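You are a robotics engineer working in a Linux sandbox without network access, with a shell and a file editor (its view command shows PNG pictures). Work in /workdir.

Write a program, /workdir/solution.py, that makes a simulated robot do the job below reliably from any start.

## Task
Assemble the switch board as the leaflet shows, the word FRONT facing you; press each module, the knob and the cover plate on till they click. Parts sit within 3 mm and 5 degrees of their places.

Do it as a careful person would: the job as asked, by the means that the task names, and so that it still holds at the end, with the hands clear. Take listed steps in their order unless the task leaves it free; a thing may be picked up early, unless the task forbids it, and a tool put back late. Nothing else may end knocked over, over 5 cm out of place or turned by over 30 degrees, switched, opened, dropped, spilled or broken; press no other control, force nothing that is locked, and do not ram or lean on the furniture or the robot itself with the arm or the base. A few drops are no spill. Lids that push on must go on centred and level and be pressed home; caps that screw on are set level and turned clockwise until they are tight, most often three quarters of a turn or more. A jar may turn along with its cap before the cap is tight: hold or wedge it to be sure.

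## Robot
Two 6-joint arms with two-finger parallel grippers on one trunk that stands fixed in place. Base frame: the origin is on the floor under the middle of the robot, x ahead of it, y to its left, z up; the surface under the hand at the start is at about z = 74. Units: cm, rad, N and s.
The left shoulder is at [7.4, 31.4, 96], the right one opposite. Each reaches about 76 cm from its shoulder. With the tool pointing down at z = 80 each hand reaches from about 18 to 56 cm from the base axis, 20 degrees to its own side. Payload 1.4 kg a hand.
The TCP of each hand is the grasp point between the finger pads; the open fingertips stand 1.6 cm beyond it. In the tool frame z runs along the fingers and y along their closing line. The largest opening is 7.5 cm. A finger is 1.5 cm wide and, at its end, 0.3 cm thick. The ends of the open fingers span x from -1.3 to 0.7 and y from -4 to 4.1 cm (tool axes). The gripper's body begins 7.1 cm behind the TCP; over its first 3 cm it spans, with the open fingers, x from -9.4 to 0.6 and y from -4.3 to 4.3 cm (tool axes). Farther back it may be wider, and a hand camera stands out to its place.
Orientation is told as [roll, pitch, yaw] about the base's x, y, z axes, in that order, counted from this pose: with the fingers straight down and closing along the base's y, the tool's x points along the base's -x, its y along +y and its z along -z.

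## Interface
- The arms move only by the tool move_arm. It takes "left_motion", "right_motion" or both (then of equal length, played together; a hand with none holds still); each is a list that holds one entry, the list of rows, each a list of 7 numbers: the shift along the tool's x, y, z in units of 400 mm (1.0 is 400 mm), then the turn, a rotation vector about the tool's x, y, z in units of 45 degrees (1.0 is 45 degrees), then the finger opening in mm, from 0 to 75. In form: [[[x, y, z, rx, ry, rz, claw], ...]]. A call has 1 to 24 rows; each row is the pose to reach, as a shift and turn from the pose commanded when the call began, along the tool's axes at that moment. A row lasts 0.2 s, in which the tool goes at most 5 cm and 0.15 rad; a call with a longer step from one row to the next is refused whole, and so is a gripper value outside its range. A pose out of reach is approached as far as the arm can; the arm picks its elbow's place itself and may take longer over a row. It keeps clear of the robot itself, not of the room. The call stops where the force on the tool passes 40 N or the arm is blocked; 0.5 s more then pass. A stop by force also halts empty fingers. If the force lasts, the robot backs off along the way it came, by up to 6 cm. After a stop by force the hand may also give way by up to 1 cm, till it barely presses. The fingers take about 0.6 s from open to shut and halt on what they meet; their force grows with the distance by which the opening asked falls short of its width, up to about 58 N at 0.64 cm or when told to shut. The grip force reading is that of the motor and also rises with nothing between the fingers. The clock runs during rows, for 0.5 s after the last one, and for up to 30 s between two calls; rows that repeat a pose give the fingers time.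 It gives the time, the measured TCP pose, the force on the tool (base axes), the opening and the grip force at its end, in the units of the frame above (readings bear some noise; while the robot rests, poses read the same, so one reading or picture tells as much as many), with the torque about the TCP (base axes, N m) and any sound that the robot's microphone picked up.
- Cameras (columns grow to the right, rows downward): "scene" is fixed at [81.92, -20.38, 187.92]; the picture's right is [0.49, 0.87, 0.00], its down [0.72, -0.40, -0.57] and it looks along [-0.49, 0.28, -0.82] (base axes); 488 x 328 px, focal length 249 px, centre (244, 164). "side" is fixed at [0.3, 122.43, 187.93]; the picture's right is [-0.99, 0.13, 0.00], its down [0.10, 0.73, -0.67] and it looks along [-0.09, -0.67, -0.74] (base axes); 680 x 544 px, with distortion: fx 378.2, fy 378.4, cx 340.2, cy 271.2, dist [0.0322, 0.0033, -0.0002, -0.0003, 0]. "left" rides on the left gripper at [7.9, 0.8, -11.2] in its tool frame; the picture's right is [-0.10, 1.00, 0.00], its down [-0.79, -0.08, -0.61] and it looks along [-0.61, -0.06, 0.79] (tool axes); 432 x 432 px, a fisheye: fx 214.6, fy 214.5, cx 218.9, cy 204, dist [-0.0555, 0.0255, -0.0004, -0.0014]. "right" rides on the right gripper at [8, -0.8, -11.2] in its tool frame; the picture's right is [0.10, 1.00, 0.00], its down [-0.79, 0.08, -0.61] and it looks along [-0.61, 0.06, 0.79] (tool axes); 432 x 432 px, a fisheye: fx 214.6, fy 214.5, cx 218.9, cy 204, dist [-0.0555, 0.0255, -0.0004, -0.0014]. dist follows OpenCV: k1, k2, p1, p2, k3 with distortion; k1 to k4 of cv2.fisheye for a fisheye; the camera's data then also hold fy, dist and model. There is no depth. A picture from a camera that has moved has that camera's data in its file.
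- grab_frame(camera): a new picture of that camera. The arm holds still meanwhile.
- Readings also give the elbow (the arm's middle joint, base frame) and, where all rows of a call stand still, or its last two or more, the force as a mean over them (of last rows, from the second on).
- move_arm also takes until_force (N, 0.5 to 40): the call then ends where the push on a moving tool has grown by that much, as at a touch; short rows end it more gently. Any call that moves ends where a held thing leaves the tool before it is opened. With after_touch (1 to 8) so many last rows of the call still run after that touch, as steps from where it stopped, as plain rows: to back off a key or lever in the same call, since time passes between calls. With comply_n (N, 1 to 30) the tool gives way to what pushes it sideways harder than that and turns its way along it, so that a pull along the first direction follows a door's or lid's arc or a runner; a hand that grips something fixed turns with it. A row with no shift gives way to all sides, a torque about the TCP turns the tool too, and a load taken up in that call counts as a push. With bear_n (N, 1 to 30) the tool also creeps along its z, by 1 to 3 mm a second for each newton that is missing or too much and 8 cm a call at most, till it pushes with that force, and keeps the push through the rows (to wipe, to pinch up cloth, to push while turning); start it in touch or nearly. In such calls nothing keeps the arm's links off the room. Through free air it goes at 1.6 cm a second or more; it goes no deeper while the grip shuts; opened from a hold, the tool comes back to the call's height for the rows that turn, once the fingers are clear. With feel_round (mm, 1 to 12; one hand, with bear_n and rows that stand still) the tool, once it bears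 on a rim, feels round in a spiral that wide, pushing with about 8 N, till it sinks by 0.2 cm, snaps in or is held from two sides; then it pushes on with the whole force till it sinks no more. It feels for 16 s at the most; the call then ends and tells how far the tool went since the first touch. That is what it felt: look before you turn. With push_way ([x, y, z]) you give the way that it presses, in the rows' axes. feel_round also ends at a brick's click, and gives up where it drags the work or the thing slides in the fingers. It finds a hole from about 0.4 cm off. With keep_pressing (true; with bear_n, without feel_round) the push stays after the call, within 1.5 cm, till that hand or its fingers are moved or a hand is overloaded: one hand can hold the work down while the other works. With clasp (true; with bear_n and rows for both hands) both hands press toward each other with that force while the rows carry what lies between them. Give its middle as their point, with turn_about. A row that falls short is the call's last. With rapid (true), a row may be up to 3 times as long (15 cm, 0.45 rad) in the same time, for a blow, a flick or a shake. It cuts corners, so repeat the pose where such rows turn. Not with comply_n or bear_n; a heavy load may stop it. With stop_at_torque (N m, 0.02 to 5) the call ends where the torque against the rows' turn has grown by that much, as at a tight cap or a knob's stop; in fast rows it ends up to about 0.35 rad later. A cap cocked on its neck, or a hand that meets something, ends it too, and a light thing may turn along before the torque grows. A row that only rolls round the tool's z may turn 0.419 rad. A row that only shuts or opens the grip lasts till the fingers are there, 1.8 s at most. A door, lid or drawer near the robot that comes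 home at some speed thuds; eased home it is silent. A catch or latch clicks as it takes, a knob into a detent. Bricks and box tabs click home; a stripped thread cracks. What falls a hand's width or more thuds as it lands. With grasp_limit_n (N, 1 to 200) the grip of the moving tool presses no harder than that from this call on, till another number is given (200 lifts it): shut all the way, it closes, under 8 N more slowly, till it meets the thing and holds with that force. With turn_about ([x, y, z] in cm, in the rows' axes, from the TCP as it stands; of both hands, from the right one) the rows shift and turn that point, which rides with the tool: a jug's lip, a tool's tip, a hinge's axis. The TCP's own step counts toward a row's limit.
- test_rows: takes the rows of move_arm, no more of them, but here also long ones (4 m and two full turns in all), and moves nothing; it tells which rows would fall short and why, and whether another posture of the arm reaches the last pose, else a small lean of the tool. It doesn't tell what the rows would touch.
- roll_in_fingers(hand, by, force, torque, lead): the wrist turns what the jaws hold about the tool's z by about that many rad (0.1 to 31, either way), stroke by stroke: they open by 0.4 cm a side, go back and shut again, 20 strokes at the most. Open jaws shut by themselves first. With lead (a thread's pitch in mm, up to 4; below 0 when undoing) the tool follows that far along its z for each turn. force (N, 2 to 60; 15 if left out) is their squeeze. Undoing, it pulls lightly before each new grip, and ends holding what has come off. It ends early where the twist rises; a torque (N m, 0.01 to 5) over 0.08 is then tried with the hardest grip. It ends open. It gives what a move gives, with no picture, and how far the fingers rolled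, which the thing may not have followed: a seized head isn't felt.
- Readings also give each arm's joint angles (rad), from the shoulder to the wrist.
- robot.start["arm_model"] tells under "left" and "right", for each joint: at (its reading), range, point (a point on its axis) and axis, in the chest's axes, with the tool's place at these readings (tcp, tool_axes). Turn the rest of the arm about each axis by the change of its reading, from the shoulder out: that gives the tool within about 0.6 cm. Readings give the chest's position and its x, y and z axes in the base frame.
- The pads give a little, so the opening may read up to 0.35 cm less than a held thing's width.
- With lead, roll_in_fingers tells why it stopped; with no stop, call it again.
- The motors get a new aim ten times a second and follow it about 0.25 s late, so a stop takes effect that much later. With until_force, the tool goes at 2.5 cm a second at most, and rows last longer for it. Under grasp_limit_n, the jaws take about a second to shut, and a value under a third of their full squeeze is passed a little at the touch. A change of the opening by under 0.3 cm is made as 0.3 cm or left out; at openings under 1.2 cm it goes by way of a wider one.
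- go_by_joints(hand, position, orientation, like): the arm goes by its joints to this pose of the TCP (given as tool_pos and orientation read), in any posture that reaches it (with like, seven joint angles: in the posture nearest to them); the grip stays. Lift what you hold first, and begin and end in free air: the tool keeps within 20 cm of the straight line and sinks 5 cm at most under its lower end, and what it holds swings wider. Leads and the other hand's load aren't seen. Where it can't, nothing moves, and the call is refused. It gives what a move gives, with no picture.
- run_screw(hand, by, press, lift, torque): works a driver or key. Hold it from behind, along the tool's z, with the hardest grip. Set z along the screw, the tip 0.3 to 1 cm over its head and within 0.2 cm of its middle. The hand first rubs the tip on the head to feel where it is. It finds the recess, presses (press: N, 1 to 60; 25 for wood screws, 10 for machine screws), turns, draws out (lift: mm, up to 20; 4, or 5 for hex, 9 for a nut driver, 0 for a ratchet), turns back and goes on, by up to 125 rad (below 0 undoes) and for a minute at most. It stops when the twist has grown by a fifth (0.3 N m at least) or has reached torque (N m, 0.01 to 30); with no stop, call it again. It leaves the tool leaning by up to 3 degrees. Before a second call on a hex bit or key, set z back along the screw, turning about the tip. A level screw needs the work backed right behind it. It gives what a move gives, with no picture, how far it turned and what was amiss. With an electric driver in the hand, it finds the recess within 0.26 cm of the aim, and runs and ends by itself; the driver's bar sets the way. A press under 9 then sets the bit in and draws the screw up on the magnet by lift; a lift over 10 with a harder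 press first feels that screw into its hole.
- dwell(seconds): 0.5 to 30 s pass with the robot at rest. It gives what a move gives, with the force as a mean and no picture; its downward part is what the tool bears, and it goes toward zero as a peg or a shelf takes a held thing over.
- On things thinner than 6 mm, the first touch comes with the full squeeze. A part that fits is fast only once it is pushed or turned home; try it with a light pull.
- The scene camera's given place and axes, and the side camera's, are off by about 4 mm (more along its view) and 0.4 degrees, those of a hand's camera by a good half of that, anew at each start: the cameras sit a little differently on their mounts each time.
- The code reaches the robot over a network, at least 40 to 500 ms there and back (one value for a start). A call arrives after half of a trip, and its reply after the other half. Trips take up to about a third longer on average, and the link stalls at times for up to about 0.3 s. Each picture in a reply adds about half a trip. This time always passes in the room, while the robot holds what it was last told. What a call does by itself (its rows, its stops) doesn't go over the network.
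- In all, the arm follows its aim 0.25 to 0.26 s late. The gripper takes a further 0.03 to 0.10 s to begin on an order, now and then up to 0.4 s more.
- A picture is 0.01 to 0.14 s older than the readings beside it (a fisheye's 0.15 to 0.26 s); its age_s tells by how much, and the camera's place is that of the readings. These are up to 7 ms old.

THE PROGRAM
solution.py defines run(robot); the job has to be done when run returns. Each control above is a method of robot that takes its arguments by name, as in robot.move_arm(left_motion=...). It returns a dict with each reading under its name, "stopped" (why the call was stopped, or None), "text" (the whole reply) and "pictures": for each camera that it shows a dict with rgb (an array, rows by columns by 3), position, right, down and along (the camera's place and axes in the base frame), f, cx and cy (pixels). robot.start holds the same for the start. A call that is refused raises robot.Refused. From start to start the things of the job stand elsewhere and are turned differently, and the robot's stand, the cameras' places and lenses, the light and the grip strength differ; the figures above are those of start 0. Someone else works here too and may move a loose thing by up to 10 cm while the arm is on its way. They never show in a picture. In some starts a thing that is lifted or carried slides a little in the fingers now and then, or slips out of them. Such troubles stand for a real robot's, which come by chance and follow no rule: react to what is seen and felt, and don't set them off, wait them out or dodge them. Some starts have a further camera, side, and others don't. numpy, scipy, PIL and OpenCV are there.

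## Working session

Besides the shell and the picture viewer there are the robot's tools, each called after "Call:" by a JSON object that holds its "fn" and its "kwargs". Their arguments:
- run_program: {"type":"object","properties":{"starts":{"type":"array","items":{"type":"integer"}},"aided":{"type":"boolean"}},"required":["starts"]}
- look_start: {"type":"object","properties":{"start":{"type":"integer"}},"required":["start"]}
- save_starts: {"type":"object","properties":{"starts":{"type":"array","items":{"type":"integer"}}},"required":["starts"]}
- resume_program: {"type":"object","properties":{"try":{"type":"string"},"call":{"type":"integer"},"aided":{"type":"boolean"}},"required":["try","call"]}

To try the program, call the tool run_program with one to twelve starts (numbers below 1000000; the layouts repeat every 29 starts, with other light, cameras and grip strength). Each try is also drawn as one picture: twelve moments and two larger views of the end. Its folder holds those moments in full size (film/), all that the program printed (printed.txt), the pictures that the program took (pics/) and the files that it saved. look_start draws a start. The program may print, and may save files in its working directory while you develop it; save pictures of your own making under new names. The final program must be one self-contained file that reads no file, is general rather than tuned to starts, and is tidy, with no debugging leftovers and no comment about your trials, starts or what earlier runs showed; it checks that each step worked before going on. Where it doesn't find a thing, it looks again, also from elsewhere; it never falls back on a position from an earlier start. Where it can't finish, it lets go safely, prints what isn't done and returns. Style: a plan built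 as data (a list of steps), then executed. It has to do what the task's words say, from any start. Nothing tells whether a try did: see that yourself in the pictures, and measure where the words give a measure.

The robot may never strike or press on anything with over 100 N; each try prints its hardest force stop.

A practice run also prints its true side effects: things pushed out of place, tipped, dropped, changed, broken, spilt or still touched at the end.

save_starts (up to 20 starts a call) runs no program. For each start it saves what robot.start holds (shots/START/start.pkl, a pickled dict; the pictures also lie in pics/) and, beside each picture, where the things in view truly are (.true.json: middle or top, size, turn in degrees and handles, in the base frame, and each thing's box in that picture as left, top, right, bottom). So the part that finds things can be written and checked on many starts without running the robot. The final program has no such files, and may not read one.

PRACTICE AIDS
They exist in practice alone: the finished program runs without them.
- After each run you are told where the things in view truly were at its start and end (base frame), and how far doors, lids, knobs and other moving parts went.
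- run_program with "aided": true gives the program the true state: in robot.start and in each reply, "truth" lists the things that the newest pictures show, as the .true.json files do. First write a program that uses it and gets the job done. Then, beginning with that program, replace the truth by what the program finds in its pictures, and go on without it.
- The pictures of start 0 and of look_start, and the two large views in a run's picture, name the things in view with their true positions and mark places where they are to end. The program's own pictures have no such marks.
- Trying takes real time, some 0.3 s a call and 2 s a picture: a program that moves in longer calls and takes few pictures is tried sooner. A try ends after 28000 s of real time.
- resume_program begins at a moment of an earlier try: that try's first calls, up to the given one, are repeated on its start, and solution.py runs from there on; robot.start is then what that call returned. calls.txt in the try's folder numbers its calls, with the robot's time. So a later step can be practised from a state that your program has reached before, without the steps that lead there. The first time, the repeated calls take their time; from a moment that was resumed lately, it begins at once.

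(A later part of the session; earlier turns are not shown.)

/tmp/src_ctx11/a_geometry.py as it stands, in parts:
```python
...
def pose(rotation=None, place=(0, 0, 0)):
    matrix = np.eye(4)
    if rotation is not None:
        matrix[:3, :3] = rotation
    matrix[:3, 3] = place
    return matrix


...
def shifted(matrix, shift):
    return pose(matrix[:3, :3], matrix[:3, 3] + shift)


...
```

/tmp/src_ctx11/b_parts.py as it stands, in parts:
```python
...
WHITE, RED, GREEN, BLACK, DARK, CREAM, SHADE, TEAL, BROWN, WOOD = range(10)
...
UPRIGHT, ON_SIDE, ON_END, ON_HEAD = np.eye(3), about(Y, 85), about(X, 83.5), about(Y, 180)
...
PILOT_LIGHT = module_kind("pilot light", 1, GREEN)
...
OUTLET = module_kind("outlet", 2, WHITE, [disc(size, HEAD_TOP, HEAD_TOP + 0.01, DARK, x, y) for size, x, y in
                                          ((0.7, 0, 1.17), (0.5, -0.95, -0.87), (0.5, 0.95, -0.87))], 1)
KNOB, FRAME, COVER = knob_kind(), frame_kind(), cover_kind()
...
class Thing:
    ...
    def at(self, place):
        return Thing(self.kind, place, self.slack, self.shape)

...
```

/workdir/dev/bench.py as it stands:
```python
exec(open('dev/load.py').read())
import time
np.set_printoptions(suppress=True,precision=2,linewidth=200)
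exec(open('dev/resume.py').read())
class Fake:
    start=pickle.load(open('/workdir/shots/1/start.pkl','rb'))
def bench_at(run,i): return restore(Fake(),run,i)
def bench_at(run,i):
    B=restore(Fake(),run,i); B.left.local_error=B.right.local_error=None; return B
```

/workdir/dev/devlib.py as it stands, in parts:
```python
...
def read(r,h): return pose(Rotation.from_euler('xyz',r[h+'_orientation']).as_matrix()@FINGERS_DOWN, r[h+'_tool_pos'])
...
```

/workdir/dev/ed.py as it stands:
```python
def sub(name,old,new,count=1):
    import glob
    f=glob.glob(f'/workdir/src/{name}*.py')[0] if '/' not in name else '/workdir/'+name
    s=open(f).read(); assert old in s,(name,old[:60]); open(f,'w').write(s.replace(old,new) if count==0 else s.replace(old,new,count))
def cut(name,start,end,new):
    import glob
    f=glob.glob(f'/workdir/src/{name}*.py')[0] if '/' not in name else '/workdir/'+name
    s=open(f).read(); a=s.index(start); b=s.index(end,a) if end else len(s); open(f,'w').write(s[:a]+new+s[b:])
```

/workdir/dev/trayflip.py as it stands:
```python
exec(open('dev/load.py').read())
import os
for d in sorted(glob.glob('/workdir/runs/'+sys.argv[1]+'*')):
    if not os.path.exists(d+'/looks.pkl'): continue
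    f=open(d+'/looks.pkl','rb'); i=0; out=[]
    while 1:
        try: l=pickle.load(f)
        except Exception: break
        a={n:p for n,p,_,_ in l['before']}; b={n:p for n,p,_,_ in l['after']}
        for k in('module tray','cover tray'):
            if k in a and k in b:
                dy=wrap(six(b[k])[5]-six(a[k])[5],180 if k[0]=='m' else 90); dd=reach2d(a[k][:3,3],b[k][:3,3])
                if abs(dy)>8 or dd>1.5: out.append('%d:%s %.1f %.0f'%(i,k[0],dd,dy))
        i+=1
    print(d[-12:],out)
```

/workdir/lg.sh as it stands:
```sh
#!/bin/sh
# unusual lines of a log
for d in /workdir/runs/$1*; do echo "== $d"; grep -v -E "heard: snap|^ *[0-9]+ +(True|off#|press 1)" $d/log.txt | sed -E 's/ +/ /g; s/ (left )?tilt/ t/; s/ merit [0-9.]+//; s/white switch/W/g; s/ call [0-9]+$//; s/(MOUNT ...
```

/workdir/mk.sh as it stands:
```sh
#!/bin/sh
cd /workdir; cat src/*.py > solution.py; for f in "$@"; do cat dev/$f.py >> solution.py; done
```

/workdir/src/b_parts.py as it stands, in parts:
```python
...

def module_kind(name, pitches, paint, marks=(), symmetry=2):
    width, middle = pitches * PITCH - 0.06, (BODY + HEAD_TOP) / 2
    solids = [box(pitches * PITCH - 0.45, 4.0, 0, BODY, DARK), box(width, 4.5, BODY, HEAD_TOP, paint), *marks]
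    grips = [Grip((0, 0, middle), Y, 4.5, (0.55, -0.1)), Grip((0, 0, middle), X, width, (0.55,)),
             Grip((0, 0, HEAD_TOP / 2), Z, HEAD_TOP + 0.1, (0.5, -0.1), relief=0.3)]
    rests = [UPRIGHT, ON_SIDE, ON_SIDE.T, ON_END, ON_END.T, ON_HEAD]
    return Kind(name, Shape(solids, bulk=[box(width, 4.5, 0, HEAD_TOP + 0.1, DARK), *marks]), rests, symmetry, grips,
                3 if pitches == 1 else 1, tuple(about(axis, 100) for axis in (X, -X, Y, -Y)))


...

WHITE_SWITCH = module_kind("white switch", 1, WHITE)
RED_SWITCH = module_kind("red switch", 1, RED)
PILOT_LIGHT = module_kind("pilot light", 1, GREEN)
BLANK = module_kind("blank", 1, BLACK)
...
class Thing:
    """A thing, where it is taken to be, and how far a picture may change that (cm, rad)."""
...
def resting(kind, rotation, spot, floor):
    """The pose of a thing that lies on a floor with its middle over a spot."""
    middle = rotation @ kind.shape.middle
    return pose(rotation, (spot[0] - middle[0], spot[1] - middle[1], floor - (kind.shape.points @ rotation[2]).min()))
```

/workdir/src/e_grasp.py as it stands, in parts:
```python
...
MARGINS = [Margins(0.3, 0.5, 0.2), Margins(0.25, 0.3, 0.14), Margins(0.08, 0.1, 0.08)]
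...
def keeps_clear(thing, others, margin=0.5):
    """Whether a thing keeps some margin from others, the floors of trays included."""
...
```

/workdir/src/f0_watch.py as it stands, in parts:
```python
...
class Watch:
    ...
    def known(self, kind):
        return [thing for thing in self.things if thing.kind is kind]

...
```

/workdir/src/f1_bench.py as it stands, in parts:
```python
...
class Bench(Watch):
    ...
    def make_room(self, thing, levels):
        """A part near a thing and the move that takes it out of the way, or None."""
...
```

```bash
cd /workdir; cat > /tmp/e.py <<'E'
exec(open('/workdir/dev/ed.py').read())
sub('b_','def module_kind(name, pitches, paint, marks=(), symmetry=2):\n','def module_kind(name, pitches, paint, marks=(), symmetry=2, relief=0.0):\n    """A module; its relief is how far a rocker or lens stands out of its face."""\n')
sub('b_','(0.5, -0.1), relief=0.3)]','(0.5, -0.1), relief=relief)]')
sub('b_','module_kind("white switch", 1, WHITE)','module_kind("white switch", 1, WHITE, relief=0.15)')
sub('b_','module_kind("red switch", 1, RED)','module_kind("red switch", 1, RED, relief=0.15)')
sub('b_','module_kind("pilot light", 1, GREEN)','module_kind("pilot light", 1, GREEN, relief=0.3)')
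E
python3 /tmp/e.py; ./lg.sh 063_start370 'look#|TROUBLE|False|pick|MOUNT' 150 | awk '$1>=1222 && $1<=2300' | grep -v "3.63" | cut -c1-130 | head -40;  ./lg.sh 063_start375 '.' 150 | awk '$1>=1090 && $1<=1240' | head -30
```

```text
1222 pick? pilot light [59.7 6.3 75.4] up [-1. 0. 0.1] t -30 w 3.43 open 5.6 merit -9.4 [33.9 28.6] #179
1261 pick? pilot light [59.8 6.4 75.4] up [-1. 0. 0.1] t -30 w 3.43 open 5.6 merit -11.4 [33.91 28.6 ] #184
1302 pick? pilot light [59.7 6.4 75.5] up [-1. 0. 0.1] t -55 w 4.5 open 6.7 [33.12 30. ] #189
1344 look#193 hand 1.7 0.2
1354 look#194 hand 0.1 0.2 +knob[48. 50.]
1354 TROUBLE the pilot light could not be got hold of
1358 look#195 hand 0.1 0.3 -outlet[49. 52.] +outlet[49. 50.]
1358 pick? pilot light [33.1 29.7 75.6] up [ 0. -0. 1.] t -0 w 4.5 open 6.7 last #196
1433 MOUNT pilot light  [ 30.51 5.92 -90.52] #205
1433 pick? red switch [50.4 13.5 75.4] up [-1. -0. 0.1] t 1 w 4.5 open 6.7 [33.1 31.62] #206
1468 pick? red switch [33.1 30.1 75. ] up [-1. -0. 0.1] t 30 w 4.5 open 6.7 [33.18 30. ] #213
1504 pick? red switch [33.1 30.2 75.6] up [0. 0. 1.] t -0 w 4.5 open 6.7 last #220
1563 MOUNT red switch  [ 30.6 5.84 -90.25] #228
1563 pick? outlet [48.5 50.1 75.6] up [-0. 0. 1.] t -10 w 4.5 open 6.7 [33.1 30. ] #229
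1573 look#229 hand 1.6 0.2
1580 look#231 hand 0.1 0.2 -outlet[49. 50.]
1588 look#232 hand 0.1 0.2 -knob[48. 49.]
1588 False [4.39, 6.69] 
1609 look#236 hand 0.1 0.4 +outlet[49. 51.]
1638 pick? outlet [49.3 51.4 75.6] up [-0. -0. 1.] t -10 w 4.44 open 6.6 [33.51 30. ] #242
1646 look#242 hand 0.2 0.7 -outlet[49. 51.]
1646 False [4.39, 6.69] 
1665 look#246 hand 0.2 0.3 +outlet[49. 52.]
1694 pick? outlet [49.2 51.5 75.6] up [ 0. -0. 1.] t -10 w 4.44 open 6.6 [33.07 30. ] #252
1701 look#252 hand 0.2 0.5 -outlet[49. 52.]
1701 False [4.39, 6.69] 
1720 look#256 hand 0.2 0.4 +outlet[49. 51.]
1749 pick? outlet [49.4 51.5 75.6] up [ 0. -0. 1.] t -10 w 4.44 open 6.6 [33.14 30. ] #262
1757 look#262 hand 0.1 0.6 -outlet[49. 51.]
1757 False [4.39, 6.69] 
1776 look#266 hand 0.1 0.4 +outlet[49. 51.]
1804 pick? outlet [49.3 51.4 75.6] up [ 0. -0. 1.] t -10 w 4.44 open 6.6 [33.16 30. ] #272
1812 look#272 hand 0.2 0.6 -outlet[49. 51.]
1812 False [4.39, 6.69] 
1831 look#276 hand 0.1 0.3 +outlet[49. 51.]
1860 pick? outlet [49.4 51.5 75.6] up [ 0. -0. 1.] t -10 w 4.44 open 6.6 [33.18 30. ] #282
1868 look#282 hand 0.2 0.5 -outlet[49. 51.]
1868 False [4.39, 6.69] 
1886 look#286 hand 0.1 0.4 +outlet[49. 52.]
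1915 pick? outlet [49.1 51.7 75.6] up [ 0. -0. 1.] t -10 w 4.44 open 6.6 [33.54 30. ] #292
1131 call 633 stopped in row 3 (left hand): the force on the tool passed its limit at 40 N (the readings are from after the stop); the commanded pose 
1131 TROUBLE the left arm was stopped short
1133 press 0 8 [ 0.24 0.02 -0.87 -0.05 0.48 -0.01]
1135 TROUBLE the knob did not click
1135 RECOVER #210
1171 call 659 stopped in row 3 (left hand): the force on the tool passed its limit at 40 N (the readings are from after the stop); the commanded pose 
1171 TROUBLE the left arm was stopped short
1173 press 0 8 [-0.01 0.02 -0.83 -0.52 0.17 0.16]
1175 TROUBLE the knob did not click
1175 RECOVER #214
1177 pick? knob [33.5 2.5 80.1] up [ 0.1 -0. 1. ] t 2 w 2.7 open 4.9 [32.62 30. ] #215
1204 pick? knob [33. 29.9 74.9] up [0. 0. 1.] t -0 w 2.7 open 4.9 last #221
```

```bash
cd /workdir; ./mk.sh spy; cat > /tmp/t.py <<'E'
exec(open('dev/bench.py').read())
kn=Thing(KNOB,resting(KNOB,UPRIGHT,(48,50),74)); o=Thing(OUTLET,resting(OUTLET,UPRIGHT,(48,50),74)); f=Thing(FRAME,pose(None,(48,50,74)))
print(keeps_clear(o,[kn]),keeps_clear(o,[kn],0),keeps_clear(f,[kn]),keeps_clear(f,[o]),keeps_clear(o.at(shifted(o.pose,5*X)),[kn]))
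for x in (10.5,10.7,11): print(keeps_clear(o.at(shifted(o.pose,x*X)),[f],-0.3))
B=bench_at('063_start370',110); t=time.time(); r=B.make_room(B.known(PILOT_LIGHT)[0],MARGINS); print(r and (r[0].kind.name,r[1].target[:3,3]),time.time()-t)
E
python3 /tmp/t.py
```

```text
False False False False True
True
True
True
('outlet', array([48., 43., 74.])) 0.7648344039916992
```

Call:
{"fn": "run_program", "kwargs": {"starts": [370,361,363,364,365,366,368,369,371,372,373,374]}}

```text
start 370: the program ran to its end; ended at 1868 s after 821 calls; force stops 0; side effects: none; picture: runs/064_start370/film.png
truly, at the start (base frame, cm): switch board frame middle [53.5, -10.2, 76.0], turned 164.0 degrees; white switch module middle [52.8, 19.8, 76.1], turned -90.0 degrees; white switch module middle [40.2, 32.4, 75.1], turned -84.0 degrees; black blank module middle [44.5, 5.7, 75.4], turned 93.0 degrees; white switch module middle [52.8, 7.8, 76.1], turned -90.0 degrees; fan regulator module middle [61.0, 24.8, 76.5], turned -90.0 degrees; green pilot light module middle [61.7, 11.4, 75.4], turned -89.0 degrees; red switch module middle [49.6, 12.1, 75.5], turned 96.0 degrees; three-pin outlet module middle [61.0, 16.3, 76.0], turned -90.0 degrees; white switch module middle [45.3, 16.3, 75.5], turned -60.0 degrees; black blank module middle [49.7, 27.8, 75.4], turned 77.0 degrees; round fan knob middle [61.0, 7.8, 75.2], turned -90.0 degrees; brown cover plate middle [53.3, -36.6, 76.6], turned -88.0 degrees; cover tray middle [53.3, -36.6, 75.1], turned -88.0 degrees; yellow t-shirt middle [40.4, 66.7, 76.8], its own corners (two of the hem, then the upper outer ends) [[38.1, 61.6, 74.1], [32.6, 71.8, 74.2], [32.2, 71.1, 74.2], [45.1, 64.3, 74.1]], the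 middle of its top edge [46.2, 71.5, 74.5], 19% lying open
truly, at the end (base frame, cm): switch board frame middle [30.6, 5.4, 76.0], turned -89.0 degrees; white switch module middle [34.4, 11.1, 77.6], turned -89.0 degrees; white switch module middle [26.8, 2.0, 77.5], turned 91.0 degrees; black blank module middle [34.4, 6.6, 77.4], turned -90.0 degrees; white switch module middle [34.5, 4.4, 77.6], turned -90.0 degrees; fan regulator module middle [34.5, 1.0, 78.0], turned 90.0 degrees; green pilot light module middle [26.7, 11.0, 77.4], turned 91.0 degrees; red switch module middle [26.7, 8.8, 77.5], turned 90.0 degrees; three-pin outlet module middle [26.8, 5.4, 77.5], turned -89.0 degrees; white switch module middle [34.4, 8.9, 77.6], turned 91.0 degrees; black blank module middle [26.8, -0.2, 77.4], turned 91.0 degrees; round fan knob middle [34.5, 1.0, 80.0], turned 121.0 degrees; brown cover plate middle [30.6, 5.4, 78.4], turned 91.0 degrees; yellow t-shirt middle [40.4, 66.7, 76.7], its own corners (two of the hem, then the upper outer ends) [[38.1, 61.6, 74.1], [32.6, 71.8, 74.2], [32.2, 71.1, 74.2], [45.1, 64.3, 74.1]], the middle of its top edge [46.2, 71.5, 74.5], 19% lying open; cover tray middle [53.3, -36.6, 75.1], turned -88.0 degrees; module tray middle [52.8, 17.5, 74.7], turned -90.0 degrees
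The switch board is assembled.

start 361: the program ran to its end; ended at 1144 s after 557 calls; force stops 0; side effects: none; picture: runs/064_start361/film.png
truly, at the start (base frame, cm): switch board frame middle [46.9, -7.0, 76.0], turned -95.0 degrees; white switch module middle [53.0, 26.7, 76.1], turned -90.0 degrees; white switch module middle [44.8, 32.6, 76.1], turned -90.0 degrees; black blank module middle [43.1, 22.0, 75.4], turned 163.0 degrees; white switch module middle [53.1, 14.7, 76.1], turned -90.0 degrees; fan regulator module middle [60.7, 29.0, 76.5], turned -1.0 degrees; green pilot light module middle [44.9, 14.6, 76.0], turned -90.0 degrees; red switch module middle [53.1, 20.7, 76.1], turned -90.0 degrees; three-pin outlet module middle [61.7, 21.5, 76.0], turned -63.0 degrees; white switch module middle [44.8, 26.6, 76.1], turned -90.0 degrees; black blank module middle [51.0, 33.8, 75.4], turned 146.0 degrees; round fan knob middle [61.3, 14.7, 75.2], turned -90.0 degrees; brown cover plate middle [53.1, -31.4, 76.6], turned -94.0 degrees; yellow t-shirt middle [40.4, 71.7, 76.8], its own corners (two of the hem, then the upper outer ends) [[38.1, 66.6, 74.1], [32.6, 76.8, 74.2], [32.2, 76.1, 74.2], [45.1, 69.3, 74.1]], the middle of its top edge [46.2, 76.5, 74.5], 19% lying open; cover tray middle [53.1, -31.4, 75.1], turned -94.0 degrees; module tray middle [53.1, 23.7, 74.7], turned -90.0 degrees
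truly, at the end (base frame, cm): switch board frame middle [31.0, 7.0, 76.0], turned -90.0 degrees; white switch module middle [34.9, 10.4, 77.6], turned 90.0 degrees; white switch module middle [27.2, 3.6, 77.5], turned 90.0 degrees; black blank module middle [34.9, 8.1, 77.5], turned 90.0 degrees; white switch module middle [34.9, 5.9, 77.6], turned 90.0 degrees; fan regulator module middle [34.9, 2.5, 78.0], turned -90.0 degrees; green pilot light module middle [27.2, 12.6, 77.4], turned -90.0 degrees; red switch module middle [27.2, 10.4, 77.6], turned 90.0 degrees; three-pin outlet module middle [27.2, 7.0, 77.5], turned -90.0 degrees; white switch module middle [34.8, 12.6, 77.5], turned 90.0 degrees; black blank module middle [27.2, 1.4, 77.5], turned 90.0 degrees; round fan knob middle [34.9, 2.5, 80.0], turned -179.0 degrees; brown cover plate middle [31.0, 7.0, 78.4], turned -89.0 degrees; cover tray middle [53.1, -31.4, 75.1], turned -94.0 degrees; yellow t-shirt middle [40.4, 71.7, 76.8], its own corners (two of the hem, then the upper outer ends) [[38.1, 66.6, 74.1], [32.6, 76.8, 74.2], [32.2, 76.1, 74.2], [45.1, 69.3, 74.1]], the middle of its top edge [46.2, 76.5, 74.5], 19% lying open; module tray middle [53.1, 23.7, 74.7], turned -90.0 degrees
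The switch board is assembled.

start 363: the program ran to its end; ended at 1272 s after 661 calls; force stops 0; side effects: none; picture: runs/064_start363/film.png
truly, at the start (base frame, cm): switch board frame middle [56.0, 4.6, 76.0], turned 15.0 degrees; white switch module middle [54.6, 36.3, 75.5], turned -95.0 degrees; white switch module middle [52.6, 47.4, 75.1], turned -84.0 degrees; black blank module middle [44.6, 28.8, 76.0], turned -90.0 degrees; white switch module middle [55.4, 21.8, 75.5], turned 11.0 degrees; fan regulator module middle [61.4, 41.6, 76.5], turned -69.0 degrees; green pilot light module middle [43.4, 21.7, 75.4], turned 78.0 degrees; red switch module middle [52.8, 28.8, 76.1], turned -90.0 degrees; three-pin outlet module middle [61.0, 31.3, 76.0], turned -90.0 degrees; white switch module middle [44.7, 38.2, 75.5], turned 79.0 degrees; black blank module middle [52.8, 40.8, 76.0], turned -90.0 degrees; round fan knob middle [61.0, 22.8, 75.2], turned -90.0 degrees; brown cover plate middle [53.3, -21.8, 76.6], turned -91.0 degrees; cover tray middle [53.3, -21.8, 75.1], turned -91.0 degrees; yellow t-shirt middle [40.4, 81.7, 76.8], its own corners (two of the hem, then the upper outer ends) [[38.1, 76.6, 74.1], [32.6, 86.8, 74.2], [32.2, 86.1, 74.2], [45.1, 79.3, 74.1]], the middle of its top edge [46.2, 86.5, 74.5], 19% lying open; module tray middle [52.8, 31.8, 74.7], turned -90.0 degrees
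truly, at the end (base frame, cm): switch board frame middle [31.5, 7.5, 76.0], turned -91.0 degrees; white switch module middle [35.4, 10.8, 77.5], turned 88.0 degrees; white switch module middle [35.5, 13.0, 77.5], turned 89.0 degrees; black blank module middle [35.4, 8.5, 77.4], turned 89.0 degrees; white switch module middle [35.4, 6.3, 77.6], turned 90.0 degrees; fan regulator module middle [35.3, 2.9, 78.0], turned 89.0 degrees; green pilot light module middle [27.8, 13.2, 77.4], turned 88.0 degrees; red switch module middle [27.7, 11.0, 77.6], turned -92.0 degrees; three-pin outlet module middle [27.7, 7.6, 77.5], turned -91.0 degrees; white switch module middle [27.6, 4.2, 77.5], turned 89.0 degrees; black blank module middle [27.5, 2.0, 77.5], turned -91.0 degrees; round fan knob middle [35.3, 2.9, 80.0], turned 164.0 degrees; brown cover plate middle [31.5, 7.5, 78.4], turned -92.0 degrees; module tray middle [52.8, 31.8, 74.7], turned -90.0 degrees; cover tray middle [53.3, -21.8, 75.1], turned -91.0 degrees; yellow t-shirt middle [40.4, 81.7, 76.8], its own corners (two of the hem, then the upper outer ends) [[38.1, 76.6, 74.1], [32.6, 86.8, 74.2], [32.2, 86.1, 74.2], [45.1, 79.3, 74.1]], the middle of its top edge [46.2, 86.5, 74.5], 19% lying open
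The switch board is assembled.

start 364: the program ran to its end; ended at 1386 s after 693 calls; force stops 0; side effects: none; picture: runs/064_start364/film.png
truly, at the start (base frame, cm): switch board frame middle [51.0, -2.6, 76.0], turned 1.0 degrees; white switch module middle [57.8, 24.8, 76.1], turned -90.0 degrees; white switch module middle [47.9, 29.8, 75.5], turned -98.0 degrees; black blank module middle [49.6, 18.8, 76.0], turned -90.0 degrees; white switch module middle [56.5, 10.7, 75.5], turned 83.0 degrees; fan regulator module middle [56.7, 19.5, 76.5], turned -176.0 degrees; green pilot light module middle [48.2, 10.4, 75.4], turned -87.0 degrees; red switch module middle [55.6, 40.1, 75.1], turned 67.0 degrees; three-pin outlet module middle [64.4, 23.3, 76.0], turned -169.0 degrees; white switch module middle [49.6, 24.8, 76.1], turned -90.0 degrees; black blank module middle [54.9, 30.2, 75.4], turned -27.0 degrees; round fan knob middle [65.8, 17.5, 75.2], turned 20.0 degrees; brown cover plate middle [58.2, -32.6, 76.6], turned -86.0 degrees; yellow t-shirt middle [45.4, 71.7, 76.8], its own corners (two of the hem, then the upper outer ends) [[43.1, 66.6, 74.1], [37.6, 76.8, 74.2], [37.2, 76.1, 74.2], [50.1, 69.3, 74.1]], the middle of its top edge [51.2, 76.5, 74.5], 19% lying open; cover tray middle [58.2, -32.6, 75.1], turned -86.0 degrees
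truly, at the end (base frame, cm): switch board frame middle [31.8, 6.9, 76.0], turned -91.0 degrees; white switch module middle [35.6, 5.7, 77.6], turned 88.0 degrees; white switch module middle [35.7, 10.2, 77.5], turned 89.0 degrees; black blank module middle [35.7, 8.0, 77.5], turned -92.0 degrees; white switch module middle [27.9, 3.7, 77.6], turned 88.0 degrees; fan regulator module middle [35.5, 2.3, 78.0], turned 88.0 degrees; green pilot light module middle [28.1, 12.7, 77.5], turned 88.0 degrees; red switch module middle [28.0, 10.4, 77.5], turned 89.0 degrees; three-pin outlet module middle [28.0, 7.0, 77.5], turned -91.0 degrees; white switch module middle [35.8, 12.5, 77.6], turned -92.0 degrees; black blank module middle [27.8, 1.4, 77.4], turned 88.0 degrees; round fan knob middle [35.5, 2.3, 80.0], turned -65.0 degrees; brown cover plate middle [31.8, 6.9, 78.4], turned -91.0 degrees; yellow t-shirt middle [45.4, 71.7, 76.8], its own corners (two of the hem, then the upper outer ends) [[43.1, 66.6, 74.1], [37.6, 76.8, 74.2], [37.2, 76.1, 74.2], [50.1, 69.3, 74.1]], the middle of its top edge [51.2, 76.5, 74.5], 19% lying open; cover tray middle [58.2, -32.6, 75.1], turned -86.0 degrees
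The switch board is assembled.

start 365: the program ran to its end; ended at 941 s after 523 calls; force stops 0; side effects: none; picture: runs/064_start365/film.png
truly, at the start (base frame, cm): switch board frame middle [47.8, 5.2, 76.0], turned 175.0 degrees; white switch module middle [52.2, 32.8, 76.1], turned -87.0 degrees; white switch module middle [43.7, 38.3, 76.1], turned -87.0 degrees; black blank module middle [44.4, 26.3, 76.0], turned -87.0 degrees; white switch module middle [53.6, 49.5, 75.1], turned 84.0 degrees; fan regulator module middle [59.0, 36.6, 76.5], turned 145.0 degrees; green pilot light module middle [48.3, 21.4, 75.4], turned 107.0 degrees; red switch module middle [52.6, 26.8, 76.1], turned -87.0 degrees; three-pin outlet module middle [60.6, 29.7, 76.0], turned -87.0 degrees; white switch module middle [44.0, 32.3, 76.1], turned -87.0 degrees; black blank module middle [51.9, 38.7, 76.0], turned -87.0 degrees; round fan knob middle [57.9, 23.1, 75.2], turned -71.0 degrees; brown cover plate middle [51.9, -20.7, 76.6], turned -94.0 degrees; cover tray middle [51.9, -20.7, 75.1], turned -94.0 degrees; yellow t-shirt middle [40.4, 81.7, 76.8], its own corners (two of the hem, then the upper outer ends) [[38.1, 76.6, 74.1], [32.6, 86.8, 74.2], [32.2, 86.1, 74.2], [45.1, 79.3, 74.1]], the middle of its top edge [46.2, 86.5, 74.5], 19% lying open; module tray middle [52.4, 29.8, 74.7], turned -87.0 degrees
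truly, at the end (base frame, cm): switch board frame middle [31.7, 6.3, 76.0], turned -91.0 degrees; white switch module middle [35.5, 5.1, 77.6], turned -91.0 degrees; white switch module middle [35.6, 11.9, 77.5], turned 89.0 degrees; black blank module middle [35.6, 7.4, 77.4], turned -91.0 degrees; white switch module middle [27.8, 2.9, 77.6], turned 89.0 degrees; fan regulator module middle [35.5, 1.7, 78.0], turned 89.0 degrees; green pilot light module middle [27.9, 11.9, 77.4], turned 89.0 degrees; red switch module middle [27.9, 9.7, 77.6], turned -91.0 degrees; three-pin outlet module middle [27.9, 6.3, 77.5], turned -90.0 degrees; white switch module middle [35.6, 9.6, 77.5], turned 89.0 degrees; black blank module middle [27.8, 0.7, 77.5], turned -91.0 degrees; round fan knob middle [35.5, 1.7, 80.0], turned -41.0 degrees; brown cover plate middle [31.7, 6.3, 78.4], turned -91.0 degrees; module tray middle [52.3, 29.8, 74.7], turned -87.0 degrees; cover tray middle [51.9, -20.7, 75.1], turned -94.0 degrees; yellow t-shirt middle [40.4, 81.7, 76.8], its own corners (two of the hem, then the upper outer ends) [[38.1, 76.6, 74.1], [32.6, 86.8, 74.2], [32.2, 86.1, 74.2], [45.1, 79.3, 74.1]], the middle of its top edge [46.2, 86.5, 74.5], 19% lying open
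The switch board is assembled.

start 366: the program ran to its end; ended at 1143 s after 588 calls; force stops 0; side effects: none; picture: runs/064_start366/film.png
truly, at the start (base frame, cm): switch board frame middle [56.6, -4.7, 76.0], turned 7.0 degrees; white switch module middle [52.8, 24.8, 76.1], turned -90.0 degrees; white switch module middle [44.3, 30.0, 75.5], turned 146.0 degrees; black blank module middle [44.6, 18.8, 76.0], turned -90.0 degrees; white switch module middle [52.8, 12.8, 76.1], turned -90.0 degrees; fan regulator module middle [61.0, 29.8, 76.5], turned -90.0 degrees; green pilot light module middle [45.5, 13.6, 75.4], turned 104.0 degrees; red switch module middle [52.8, 18.8, 76.1], turned -90.0 degrees; three-pin outlet module middle [59.6, 22.7, 76.0], turned -100.0 degrees; white switch module middle [44.6, 24.8, 76.1], turned -90.0 degrees; black blank module middle [55.6, 31.0, 75.4], turned 22.0 degrees; round fan knob middle [62.2, 12.1, 75.2], turned -60.0 degrees; brown cover plate middle [52.1, -31.3, 76.6], turned -87.0 degrees; yellow t-shirt middle [40.4, 71.7, 76.8], its own corners (two of the hem, then the upper outer ends) [[38.1, 66.6, 74.1], [32.6, 76.8, 74.2], [32.2, 76.1, 74.2], [45.1, 69.3, 74.1]], the middle of its top edge [46.2, 76.5, 74.5], 19% lying open; cover tray middle [52.1, -31.3, 75.1], turned -87.0 degrees; module tray middle [52.8, 21.8, 74.7], turned -90.0 degrees
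truly, at the end (base frame, cm): switch board frame middle [30.8, 6.8, 76.0], turned -90.0 degrees; white switch module middle [34.6, 5.7, 77.6], turned 91.0 degrees; white switch module middle [26.9, 3.4, 77.6], turned 90.0 degrees; black blank module middle [34.6, 8.0, 77.5], turned -90.0 degrees; white switch module middle [34.6, 10.2, 77.6], turned -90.0 degrees; fan regulator module middle [34.7, 2.4, 78.0], turned 90.0 degrees; green pilot light module middle [26.9, 12.4, 77.5], turned 91.0 degrees; red switch module middle [26.9, 10.2, 77.6], turned -90.0 degrees; three-pin outlet module middle [26.9, 6.8, 77.5], turned -90.0 degrees; white switch module middle [34.6, 12.5, 77.6], turned 90.0 degrees; black blank module middle [26.9, 1.2, 77.4], turned 90.0 degrees; round fan knob middle [34.7, 2.4, 80.0], turned -90.0 degrees; brown cover plate middle [30.8, 6.8, 78.4], turned 90.0 degrees; cover tray middle [52.1, -31.3, 75.1], turned -87.0 degrees; yellow t-shirt middle [40.4, 71.7, 76.8], its own corners (two of the hem, then the upper outer ends) [[38.1, 66.6, 74.1], [32.6, 76.8, 74.2], [32.2, 76.1, 74.2], [45.1, 69.3, 74.1]], the middle of its top edge [46.2, 76.5, 74.5], 19% lying open; module tray middle [52.8, 21.8, 74.7], turned -90.0 degrees
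The switch board is assembled.

start 368: the program ran to its end; ended at 1208 s after 632 calls; force stops 0; side effects: none; picture: runs/064_start368/film.png
truly, at the start (base frame, cm): switch board frame middle [55.8, -4.6, 76.0], turned -99.0 degrees; white switch module middle [52.4, 24.0, 76.1], turned -89.0 degrees; white switch module middle [44.1, 29.9, 76.1], turned -89.0 degrees; black blank module middle [42.6, 12.5, 75.4], turned 102.0 degrees; white switch module middle [52.6, 11.0, 75.5], turned 45.0 degrees; fan regulator module middle [60.5, 29.1, 76.5], turned -89.0 degrees; green pilot light module middle [50.8, 16.9, 75.4], turned -82.0 degrees; red switch module middle [33.9, 39.9, 75.1], turned 101.0 degrees; three-pin outlet module middle [60.7, 20.6, 76.0], turned -89.0 degrees; white switch module middle [45.1, 22.2, 75.5], turned -125.0 degrees; black blank module middle [52.3, 30.0, 76.0], turned -89.0 degrees; round fan knob middle [60.8, 12.1, 75.2], turned -89.0 degrees; brown cover plate middle [53.1, -28.6, 76.6], turned -89.0 degrees; module tray middle [52.5, 21.0, 74.7], turned -89.0 degrees; cover tray middle [53.1, -28.6, 75.1], turned -89.0 degrees
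truly, at the end (base frame, cm): switch board frame middle [30.8, 6.7, 76.0], turned -92.0 degrees; white switch module middle [34.7, 10.0, 77.5], turned -92.0 degrees; white switch module middle [34.7, 12.2, 77.5], turned 88.0 degrees; black blank module middle [26.7, 1.2, 77.5], turned 88.0 degrees; white switch module middle [34.6, 5.5, 77.6], turned 88.0 degrees; fan regulator module middle [34.5, 2.1, 78.0], turned 88.0 degrees; green pilot light module middle [27.0, 12.4, 77.4], turned 89.0 degrees; red switch module middle [27.0, 10.2, 77.6], turned 89.0 degrees; three-pin outlet module middle [26.9, 6.8, 77.5], turned -91.0 degrees; white switch module middle [26.8, 3.4, 77.6], turned 89.0 degrees; black blank module middle [34.6, 7.7, 77.4], turned 89.0 degrees; round fan knob middle [34.5, 2.1, 80.0], turned 108.0 degrees; brown cover plate middle [30.8, 6.7, 78.4], turned -91.0 degrees; yellow t-shirt middle [40.4, 71.7, 76.8], its own corners (two of the hem, then the upper outer ends) [[38.1, 66.6, 74.1], [32.6, 76.8, 74.2], [32.2, 76.1, 74.2], [45.1, 69.3, 74.1]], the middle of its top edge [46.2, 76.5, 74.5], 19% lying open; cover tray middle [53.1, -28.6, 75.1], turned -89.0 degrees; module tray middle [52.4, 21.0, 74.7], turned -89.0 degrees
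The switch board is assembled.

start 369: the program ran to its end; ended at 1358 s after 641 calls; force stops 0; side effects: none; picture: runs/064_start369/film.png
truly, at the start (base frame, cm): switch board frame middle [52.5, -1.4, 76.0], turned -81.0 degrees; white switch module middle [52.9, 28.0, 76.1], turned -91.0 degrees; white switch module middle [44.8, 34.1, 76.1], turned -91.0 degrees; black blank module middle [46.4, 22.9, 75.4], turned -120.0 degrees; white switch module middle [50.6, 14.2, 75.5], turned 94.0 degrees; fan regulator module middle [61.2, 32.9, 76.5], turned -91.0 degrees; green pilot light module middle [44.5, 16.1, 76.0], turned -91.0 degrees; red switch module middle [52.8, 22.0, 76.1], turned -91.0 degrees; three-pin outlet module middle [61.0, 24.4, 76.0], turned -91.0 degrees; white switch module middle [44.7, 28.1, 76.1], turned -91.0 degrees; black blank module middle [51.4, 35.8, 75.4], turned -99.0 degrees; round fan knob middle [61.9, 17.6, 75.2], turned -122.0 degrees; brown cover plate middle [53.4, -25.5, 76.6], turned -89.0 degrees; cover tray middle [53.4, -25.5, 75.1], turned -89.0 degrees; yellow t-shirt middle [40.4, 76.7, 76.8], its own corners (two of the hem, then the upper outer ends) [[38.1, 71.6, 74.1], [32.6, 81.8, 74.2], [32.2, 81.1, 74.2], [45.1, 74.3, 74.1]], the middle of its top edge [46.2, 81.5, 74.5], 19% lying open
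truly, at the end (base frame, cm): switch board frame middle [30.8, 6.6, 76.0], turned -90.0 degrees; white switch module middle [34.6, 10.0, 77.6], turned 90.0 degrees; white switch module middle [34.6, 5.5, 77.5], turned 90.0 degrees; black blank module middle [34.6, 7.7, 77.4], turned 90.0 degrees; white switch module middle [26.9, 3.2, 77.5], turned 90.0 degrees; fan regulator module middle [34.6, 2.1, 78.0], turned 90.0 degrees; green pilot light module middle [26.8, 12.2, 77.5], turned 90.0 degrees; red switch module middle [26.8, 9.9, 77.6], turned -90.0 degrees; three-pin outlet module middle [26.9, 6.5, 77.5], turned -89.0 degrees; white switch module middle [34.5, 12.2, 77.6], turned 90.0 degrees; black blank module middle [26.9, 0.9, 77.4], turned 91.0 degrees; round fan knob middle [34.6, 2.1, 80.0], turned -61.0 degrees; brown cover plate middle [30.8, 6.6, 78.4], turned 91.0 degrees; cover tray middle [53.4, -25.5, 75.1], turned -89.0 degrees; module tray middle [52.8, 25.1, 74.7], turned -90.0 degrees; yellow t-shirt middle [40.4, 76.7, 76.8], its own corners (two of the hem, then the upper outer ends) [[38.1, 71.6, 74.1], [32.6, 81.8, 74.2], [32.2, 81.1, 74.2], [45.1, 74.3, 74.1]], the middle of its top edge [46.2, 81.5, 74.5], 19% lying open
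The switch board is assembled.

start 371: the program ran to its end; ended at 1173 s after 538 calls; force stops 0; side effects: none; picture: runs/064_start371/film.png
truly, at the start (base frame, cm): switch board frame middle [51.9, -0.6, 76.0], turned -89.0 degrees; white switch module middle [53.2, 26.8, 76.1], turned -91.0 degrees; white switch module middle [43.9, 34.0, 75.5], turned -59.0 degrees; black blank module middle [44.9, 20.9, 76.0], turned -91.0 degrees; white switch module middle [53.0, 14.8, 76.1], turned -91.0 degrees; fan regulator module middle [59.3, 34.2, 76.5], turned 176.0 degrees; green pilot light module middle [44.8, 14.9, 76.0], turned -91.0 degrees; red switch module middle [53.1, 20.8, 76.1], turned -91.0 degrees; three-pin outlet module middle [61.4, 24.8, 76.0], turned 38.0 degrees; white switch module middle [45.0, 26.9, 76.1], turned -91.0 degrees; black blank module middle [53.3, 32.8, 76.0], turned -91.0 degrees; round fan knob middle [61.2, 14.6, 75.2], turned -91.0 degrees; brown cover plate middle [52.4, -29.5, 76.6], turned -99.0 degrees; yellow t-shirt middle [40.4, 71.7, 76.8], its own corners (two of the hem, then the upper outer ends) [[38.1, 66.6, 74.1], [32.6, 76.8, 74.2], [32.2, 76.1, 74.2], [45.1, 69.3, 74.1]], the middle of its top edge [46.2, 76.5, 74.5], 19% lying open; cover tray middle [52.4, -29.5, 75.1], turned -99.0 degrees; module tray middle [53.1, 23.8, 74.7], turned -91.0 degrees
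truly, at the end (base frame, cm): switch board frame middle [30.1, 6.6, 76.0], turned -90.0 degrees; white switch module middle [33.9, 10.0, 77.5], turned 90.0 degrees; white switch module middle [26.3, 3.2, 77.6], turned 90.0 degrees; black blank module middle [33.9, 7.8, 77.5], turned -90.0 degrees; white switch module middle [33.9, 5.5, 77.5], turned 90.0 degrees; fan regulator module middle [34.0, 2.1, 78.0], turned 90.0 degrees; green pilot light module middle [26.2, 12.2, 77.5], turned -90.0 degrees; red switch module middle [26.2, 10.0, 77.6], turned 90.0 degrees; three-pin outlet module middle [26.3, 6.6, 77.5], turned -90.0 degrees; white switch module middle [33.9, 12.3, 77.5], turned 90.0 degrees; black blank module middle [26.3, 1.0, 77.5], turned -90.0 degrees; round fan knob middle [34.0, 2.1, 80.0], turned -152.0 degrees; brown cover plate middle [30.1, 6.6, 78.4], turned -90.0 degrees; cover tray middle [52.4, -29.5, 75.1], turned -99.0 degrees; yellow t-shirt middle [40.4, 71.7, 76.8], its own corners (two of the hem, then the upper outer ends) [[38.1, 66.6, 74.1], [32.6, 76.8, 74.2], [32.2, 76.1, 74.2], [45.1, 69.3, 74.1]], the middle of its top edge [46.2, 76.5, 74.5], 19% lying open; module tray middle [53.1, 23.8, 74.7], turned -91.0 degrees
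The switch board is assembled.

start 372: the program ran to its end; ended at 1736 s after 840 calls; force stops 0; side effects: none; picture: runs/064_start372/film.png
truly, at the start (base frame, cm): switch board frame middle [49.2, -8.9, 76.0], turned -85.0 degrees; white switch module middle [43.7, 5.4, 75.5], turned -89.0 degrees; white switch module middle [43.7, 23.9, 75.5], turned 104.0 degrees; black blank module middle [52.5, 13.9, 75.4], turned -45.0 degrees; white switch module middle [52.8, 7.8, 76.1], turned -90.0 degrees; fan regulator module middle [61.0, 24.8, 76.5], turned -90.0 degrees; green pilot light module middle [44.8, 15.9, 75.4], turned 91.0 degrees; red switch module middle [34.8, 35.0, 75.1], turned 60.0 degrees; three-pin outlet module middle [62.2, 17.0, 76.0], turned 119.0 degrees; white switch module middle [44.6, 19.8, 76.1], turned -90.0 degrees; black blank module middle [52.9, 27.8, 75.4], turned 105.0 degrees; round fan knob middle [59.0, 8.1, 75.2], turned 28.0 degrees; brown cover plate middle [53.0, -33.3, 76.6], turned -91.0 degrees; yellow t-shirt middle [40.4, 66.7, 76.8], its own corners (two of the hem, then the upper outer ends) [[38.1, 61.6, 74.1], [32.6, 71.8, 74.2], [32.2, 71.1, 74.2], [45.1, 64.3, 74.1]], the middle of its top edge [46.2, 71.5, 74.5], 19% lying open; cover tray middle [53.0, -33.3, 75.1], turned -91.0 degrees; module tray middle [52.8, 16.8, 74.7], turned -90.0 degrees
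truly, at the end (base frame, cm): switch board frame middle [31.5, 6.5, 76.0], turned -91.0 degrees; white switch module middle [27.5, 3.2, 77.6], turned 88.0 degrees; white switch module middle [35.3, 5.3, 77.6], turned 88.0 degrees; black blank module middle [27.5, 1.0, 77.4], turned 88.0 degrees; white switch module middle [35.4, 9.8, 77.6], turned 88.0 degrees; fan regulator module middle [35.2, 1.9, 78.0], turned 88.0 degrees; green pilot light module middle [27.8, 12.2, 77.5], turned 89.0 degrees; red switch module middle [27.7, 10.0, 77.6], turned 89.0 degrees; three-pin outlet module middle [27.6, 6.6, 77.5], turned -91.0 degrees; white switch module middle [35.4, 12.0, 77.6], turned -92.0 degrees; black blank module middle [35.4, 7.5, 77.5], turned 88.0 degrees; round fan knob middle [35.2, 1.9, 80.0], turned 136.0 degrees; brown cover plate middle [31.5, 6.5, 78.4], turned -92.0 degrees; yellow t-shirt middle [40.4, 66.7, 76.8], its own corners (two of the hem, then the upper outer ends) [[38.1, 61.6, 74.1], [32.6, 71.8, 74.2], [32.2, 71.1, 74.2], [45.1, 64.3, 74.1]], the middle of its top edge [46.2, 71.5, 74.5], 19% lying open; cover tray middle [53.0, -33.3, 75.1], turned -91.0 degrees; module tray middle [52.8, 16.8, 74.7], turned -90.0 degrees
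The switch board is assembled.

start 373: the program ran to its end; ended at 1473 s after 737 calls; force stops 0; side effects: none; picture: runs/064_start373/film.png
truly, at the start (base frame, cm): switch board frame middle [55.6, -3.4, 76.0], turned -163.0 degrees; white switch module middle [54.4, 23.8, 75.5], turned -144.0 degrees; white switch module middle [43.5, 32.2, 75.5], turned -144.0 degrees; black blank module middle [46.9, 18.7, 75.4], turned 85.0 degrees; white switch module middle [52.8, 12.8, 76.1], turned -90.0 degrees; fan regulator module middle [61.0, 29.8, 76.5], turned -90.0 degrees; green pilot light module middle [44.6, 12.8, 76.0], turned -90.0 degrees; red switch module middle [52.8, 18.8, 76.1], turned -90.0 degrees; three-pin outlet module middle [61.0, 21.3, 76.0], turned -90.0 degrees; white switch module middle [43.3, 26.1, 75.5], turned 12.0 degrees; black blank module middle [48.6, 25.0, 75.4], turned -85.0 degrees; round fan knob middle [61.4, 15.3, 75.2], turned -24.0 degrees; brown cover plate middle [52.2, -33.8, 76.6], turned -97.0 degrees; yellow t-shirt middle [40.4, 71.7, 76.8], its own corners (two of the hem, then the upper outer ends) [[38.1, 66.6, 74.1], [32.6, 76.8, 74.2], [32.2, 76.1, 74.2], [45.1, 69.3, 74.1]], the middle of its top edge [46.2, 76.5, 74.5], 19% lying open; cover tray middle [52.2, -33.8, 75.1], turned -97.0 degrees; module tray middle [52.8, 21.8, 74.7], turned -90.0 degrees
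truly, at the end (base frame, cm): switch board frame middle [30.2, 5.9, 76.0], turned -92.0 degrees; white switch module middle [34.1, 9.1, 77.5], turned 88.0 degrees; white switch module middle [33.9, 4.6, 77.6], turned 88.0 degrees; black blank module middle [26.1, 0.4, 77.5], turned 88.0 degrees; white switch module middle [34.2, 11.4, 77.5], turned -92.0 degrees; fan regulator module middle [33.9, 1.3, 78.0], turned 88.0 degrees; green pilot light module middle [26.4, 11.6, 77.5], turned -92.0 degrees; red switch module middle [26.4, 9.4, 77.6], turned 88.0 degrees; three-pin outlet module middle [26.3, 6.0, 77.5], turned -92.0 degrees; white switch module middle [26.2, 2.6, 77.5], turned 88.0 degrees; black blank module middle [34.0, 6.9, 77.4], turned 88.0 degrees; round fan knob middle [33.9, 1.3, 80.0], turned -87.0 degrees; brown cover plate middle [30.2, 5.9, 78.4], turned -92.0 degrees; cover tray middle [52.2, -33.8, 75.1], turned -97.0 degrees; yellow t-shirt middle [40.4, 71.7, 76.8], its own corners (two of the hem, then the upper outer ends) [[38.1, 66.6, 74.1], [32.6, 76.8, 74.2], [32.2, 76.1, 74.2], [45.1, 69.3, 74.1]], the middle of its top edge [46.2, 76.5, 74.5], 19% lying open; module tray middle [53.4, 21.9, 74.7], turned -90.0 degrees
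The switch board is assembled.

start 374: the program ran to its end; ended at 1644 s after 696 calls; force stops 0; side effects: none; picture: runs/064_start374/film.png
truly, at the start (base frame, cm): switch board frame middle [49.7, 2.0, 76.0], turned 83.0 degrees; white switch module middle [54.1, 30.8, 75.5], turned 29.0 degrees; white switch module middle [55.6, 37.2, 75.5], turned -152.0 degrees; black blank module middle [61.8, 37.6, 75.4], turned 123.0 degrees; white switch module middle [46.8, 18.4, 75.5], turned 159.0 degrees; fan regulator module middle [61.0, 29.8, 76.5], turned -89.0 degrees; green pilot light module middle [42.3, 17.1, 75.4], turned 179.0 degrees; red switch module middle [52.8, 23.8, 76.1], turned -90.0 degrees; three-pin outlet module middle [61.4, 23.7, 76.0], turned 93.0 degrees; white switch module middle [44.6, 29.8, 76.1], turned -90.0 degrees; black blank module middle [52.5, 18.7, 75.4], turned -101.0 degrees; round fan knob middle [61.0, 17.8, 75.2], turned -90.0 degrees; brown cover plate middle [52.3, -22.7, 76.6], turned -88.0 degrees; cover tray middle [52.3, -22.7, 75.1], turned -88.0 degrees; yellow t-shirt middle [40.4, 76.7, 76.8], its own corners (two of the hem, then the upper outer ends) [[38.1, 71.6, 74.1], [32.6, 81.8, 74.2], [32.2, 81.1, 74.2], [45.1, 74.3, 74.1]], the middle of its top edge [46.2, 81.5, 74.5], 19% lying open
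truly, at the end (base frame, cm): switch board frame middle [31.0, 7.0, 76.0], turned -92.0 degrees; white switch module middle [34.9, 10.3, 77.6], turned 88.0 degrees; white switch module middle [27.0, 3.8, 77.6], turned 88.0 degrees; black blank module middle [27.0, 1.5, 77.4], turned 88.0 degrees; white switch module middle [34.7, 5.8, 77.6], turned 88.0 degrees; fan regulator module middle [34.7, 2.4, 78.0], turned 89.0 degrees; green pilot light module middle [27.3, 12.8, 77.5], turned 88.0 degrees; red switch module middle [27.3, 10.5, 77.6], turned 88.0 degrees; three-pin outlet module middle [27.1, 7.1, 77.5], turned -92.0 degrees; white switch module middle [35.0, 12.5, 77.6], turned 88.0 degrees; black blank module middle [34.9, 8.0, 77.5], turned 88.0 degrees; round fan knob middle [34.7, 2.4, 80.0], turned 164.0 degrees; brown cover plate middle [31.0, 7.0, 78.4], turned 88.0 degrees; module tray middle [52.8, 26.9, 74.7], turned -90.0 degrees; cover tray middle [52.3, -22.7, 75.1], turned -88.0 degrees; yellow t-shirt middle [40.4, 76.7, 76.8], its own corners (two of the hem, then the upper outer ends) [[38.1, 71.6, 74.1], [32.6, 81.8, 74.2], [32.2, 81.1, 74.2], [45.1, 74.3, 74.1]], the middle of its top edge [46.2, 81.5, 74.5], 19% lying open
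The switch board is assembled.
```

```bash
cd /workdir; ./lg.sh 064 'TROUBLE|False \[' 100; python3 dev/trayflip.py '06[34]' | grep -v '\[\]'
```

```text
== /workdir/runs/064_start361
 442 False [4.41, 6.59] 
== /workdir/runs/064_start363
== /workdir/runs/064_start364
 51 False [] 
 420 False [4.35, 6.67] 
 543 False [4.73, 6.73] 
 574 False [4.71, 6.73] 
== /workdir/runs/064_start365
 327 False [4.41, 6.59] 
== /workdir/runs/064_start366
 58 False [] 
 240 False [5.72, 1.6] 
== /workdir/runs/064_start368
1052 False [5.7, 1.61] 
== /workdir/runs/064_start369
1237 TROUBLE the right arm was stopped short
1241 TROUBLE the cover did not click
== /workdir/runs/064_start370
 355 False [3.57, 5.57] 
 442 False [4.43, 6.69] 
1017 TROUBLE the pilot light won't go into its slot
1638 TROUBLE the right arm was stopped short
1638 TROUBLE the cover slipped out of the fingers
1756 TROUBLE the right arm was stopped short
1760 TROUBLE the cover did not click
1778 TROUBLE the left arm was stopped short
== /workdir/runs/064_start371
 433 False [4.41, 6.61] 
== /workdir/runs/064_start372
1468 TROUBLE the left arm was stopped short
1472 TROUBLE the knob did not click
1514 TROUBLE the left arm was stopped short
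1517 TROUBLE the knob did not click
1537 False [2.81, 4.9] 
== /workdir/runs/064_start373
 450 False [3.6, 5.6] 
1089 TROUBLE the W won't go into its slot
== /workdir/runs/064_start374
064_start364 ['159:m 3.9 -11']
```

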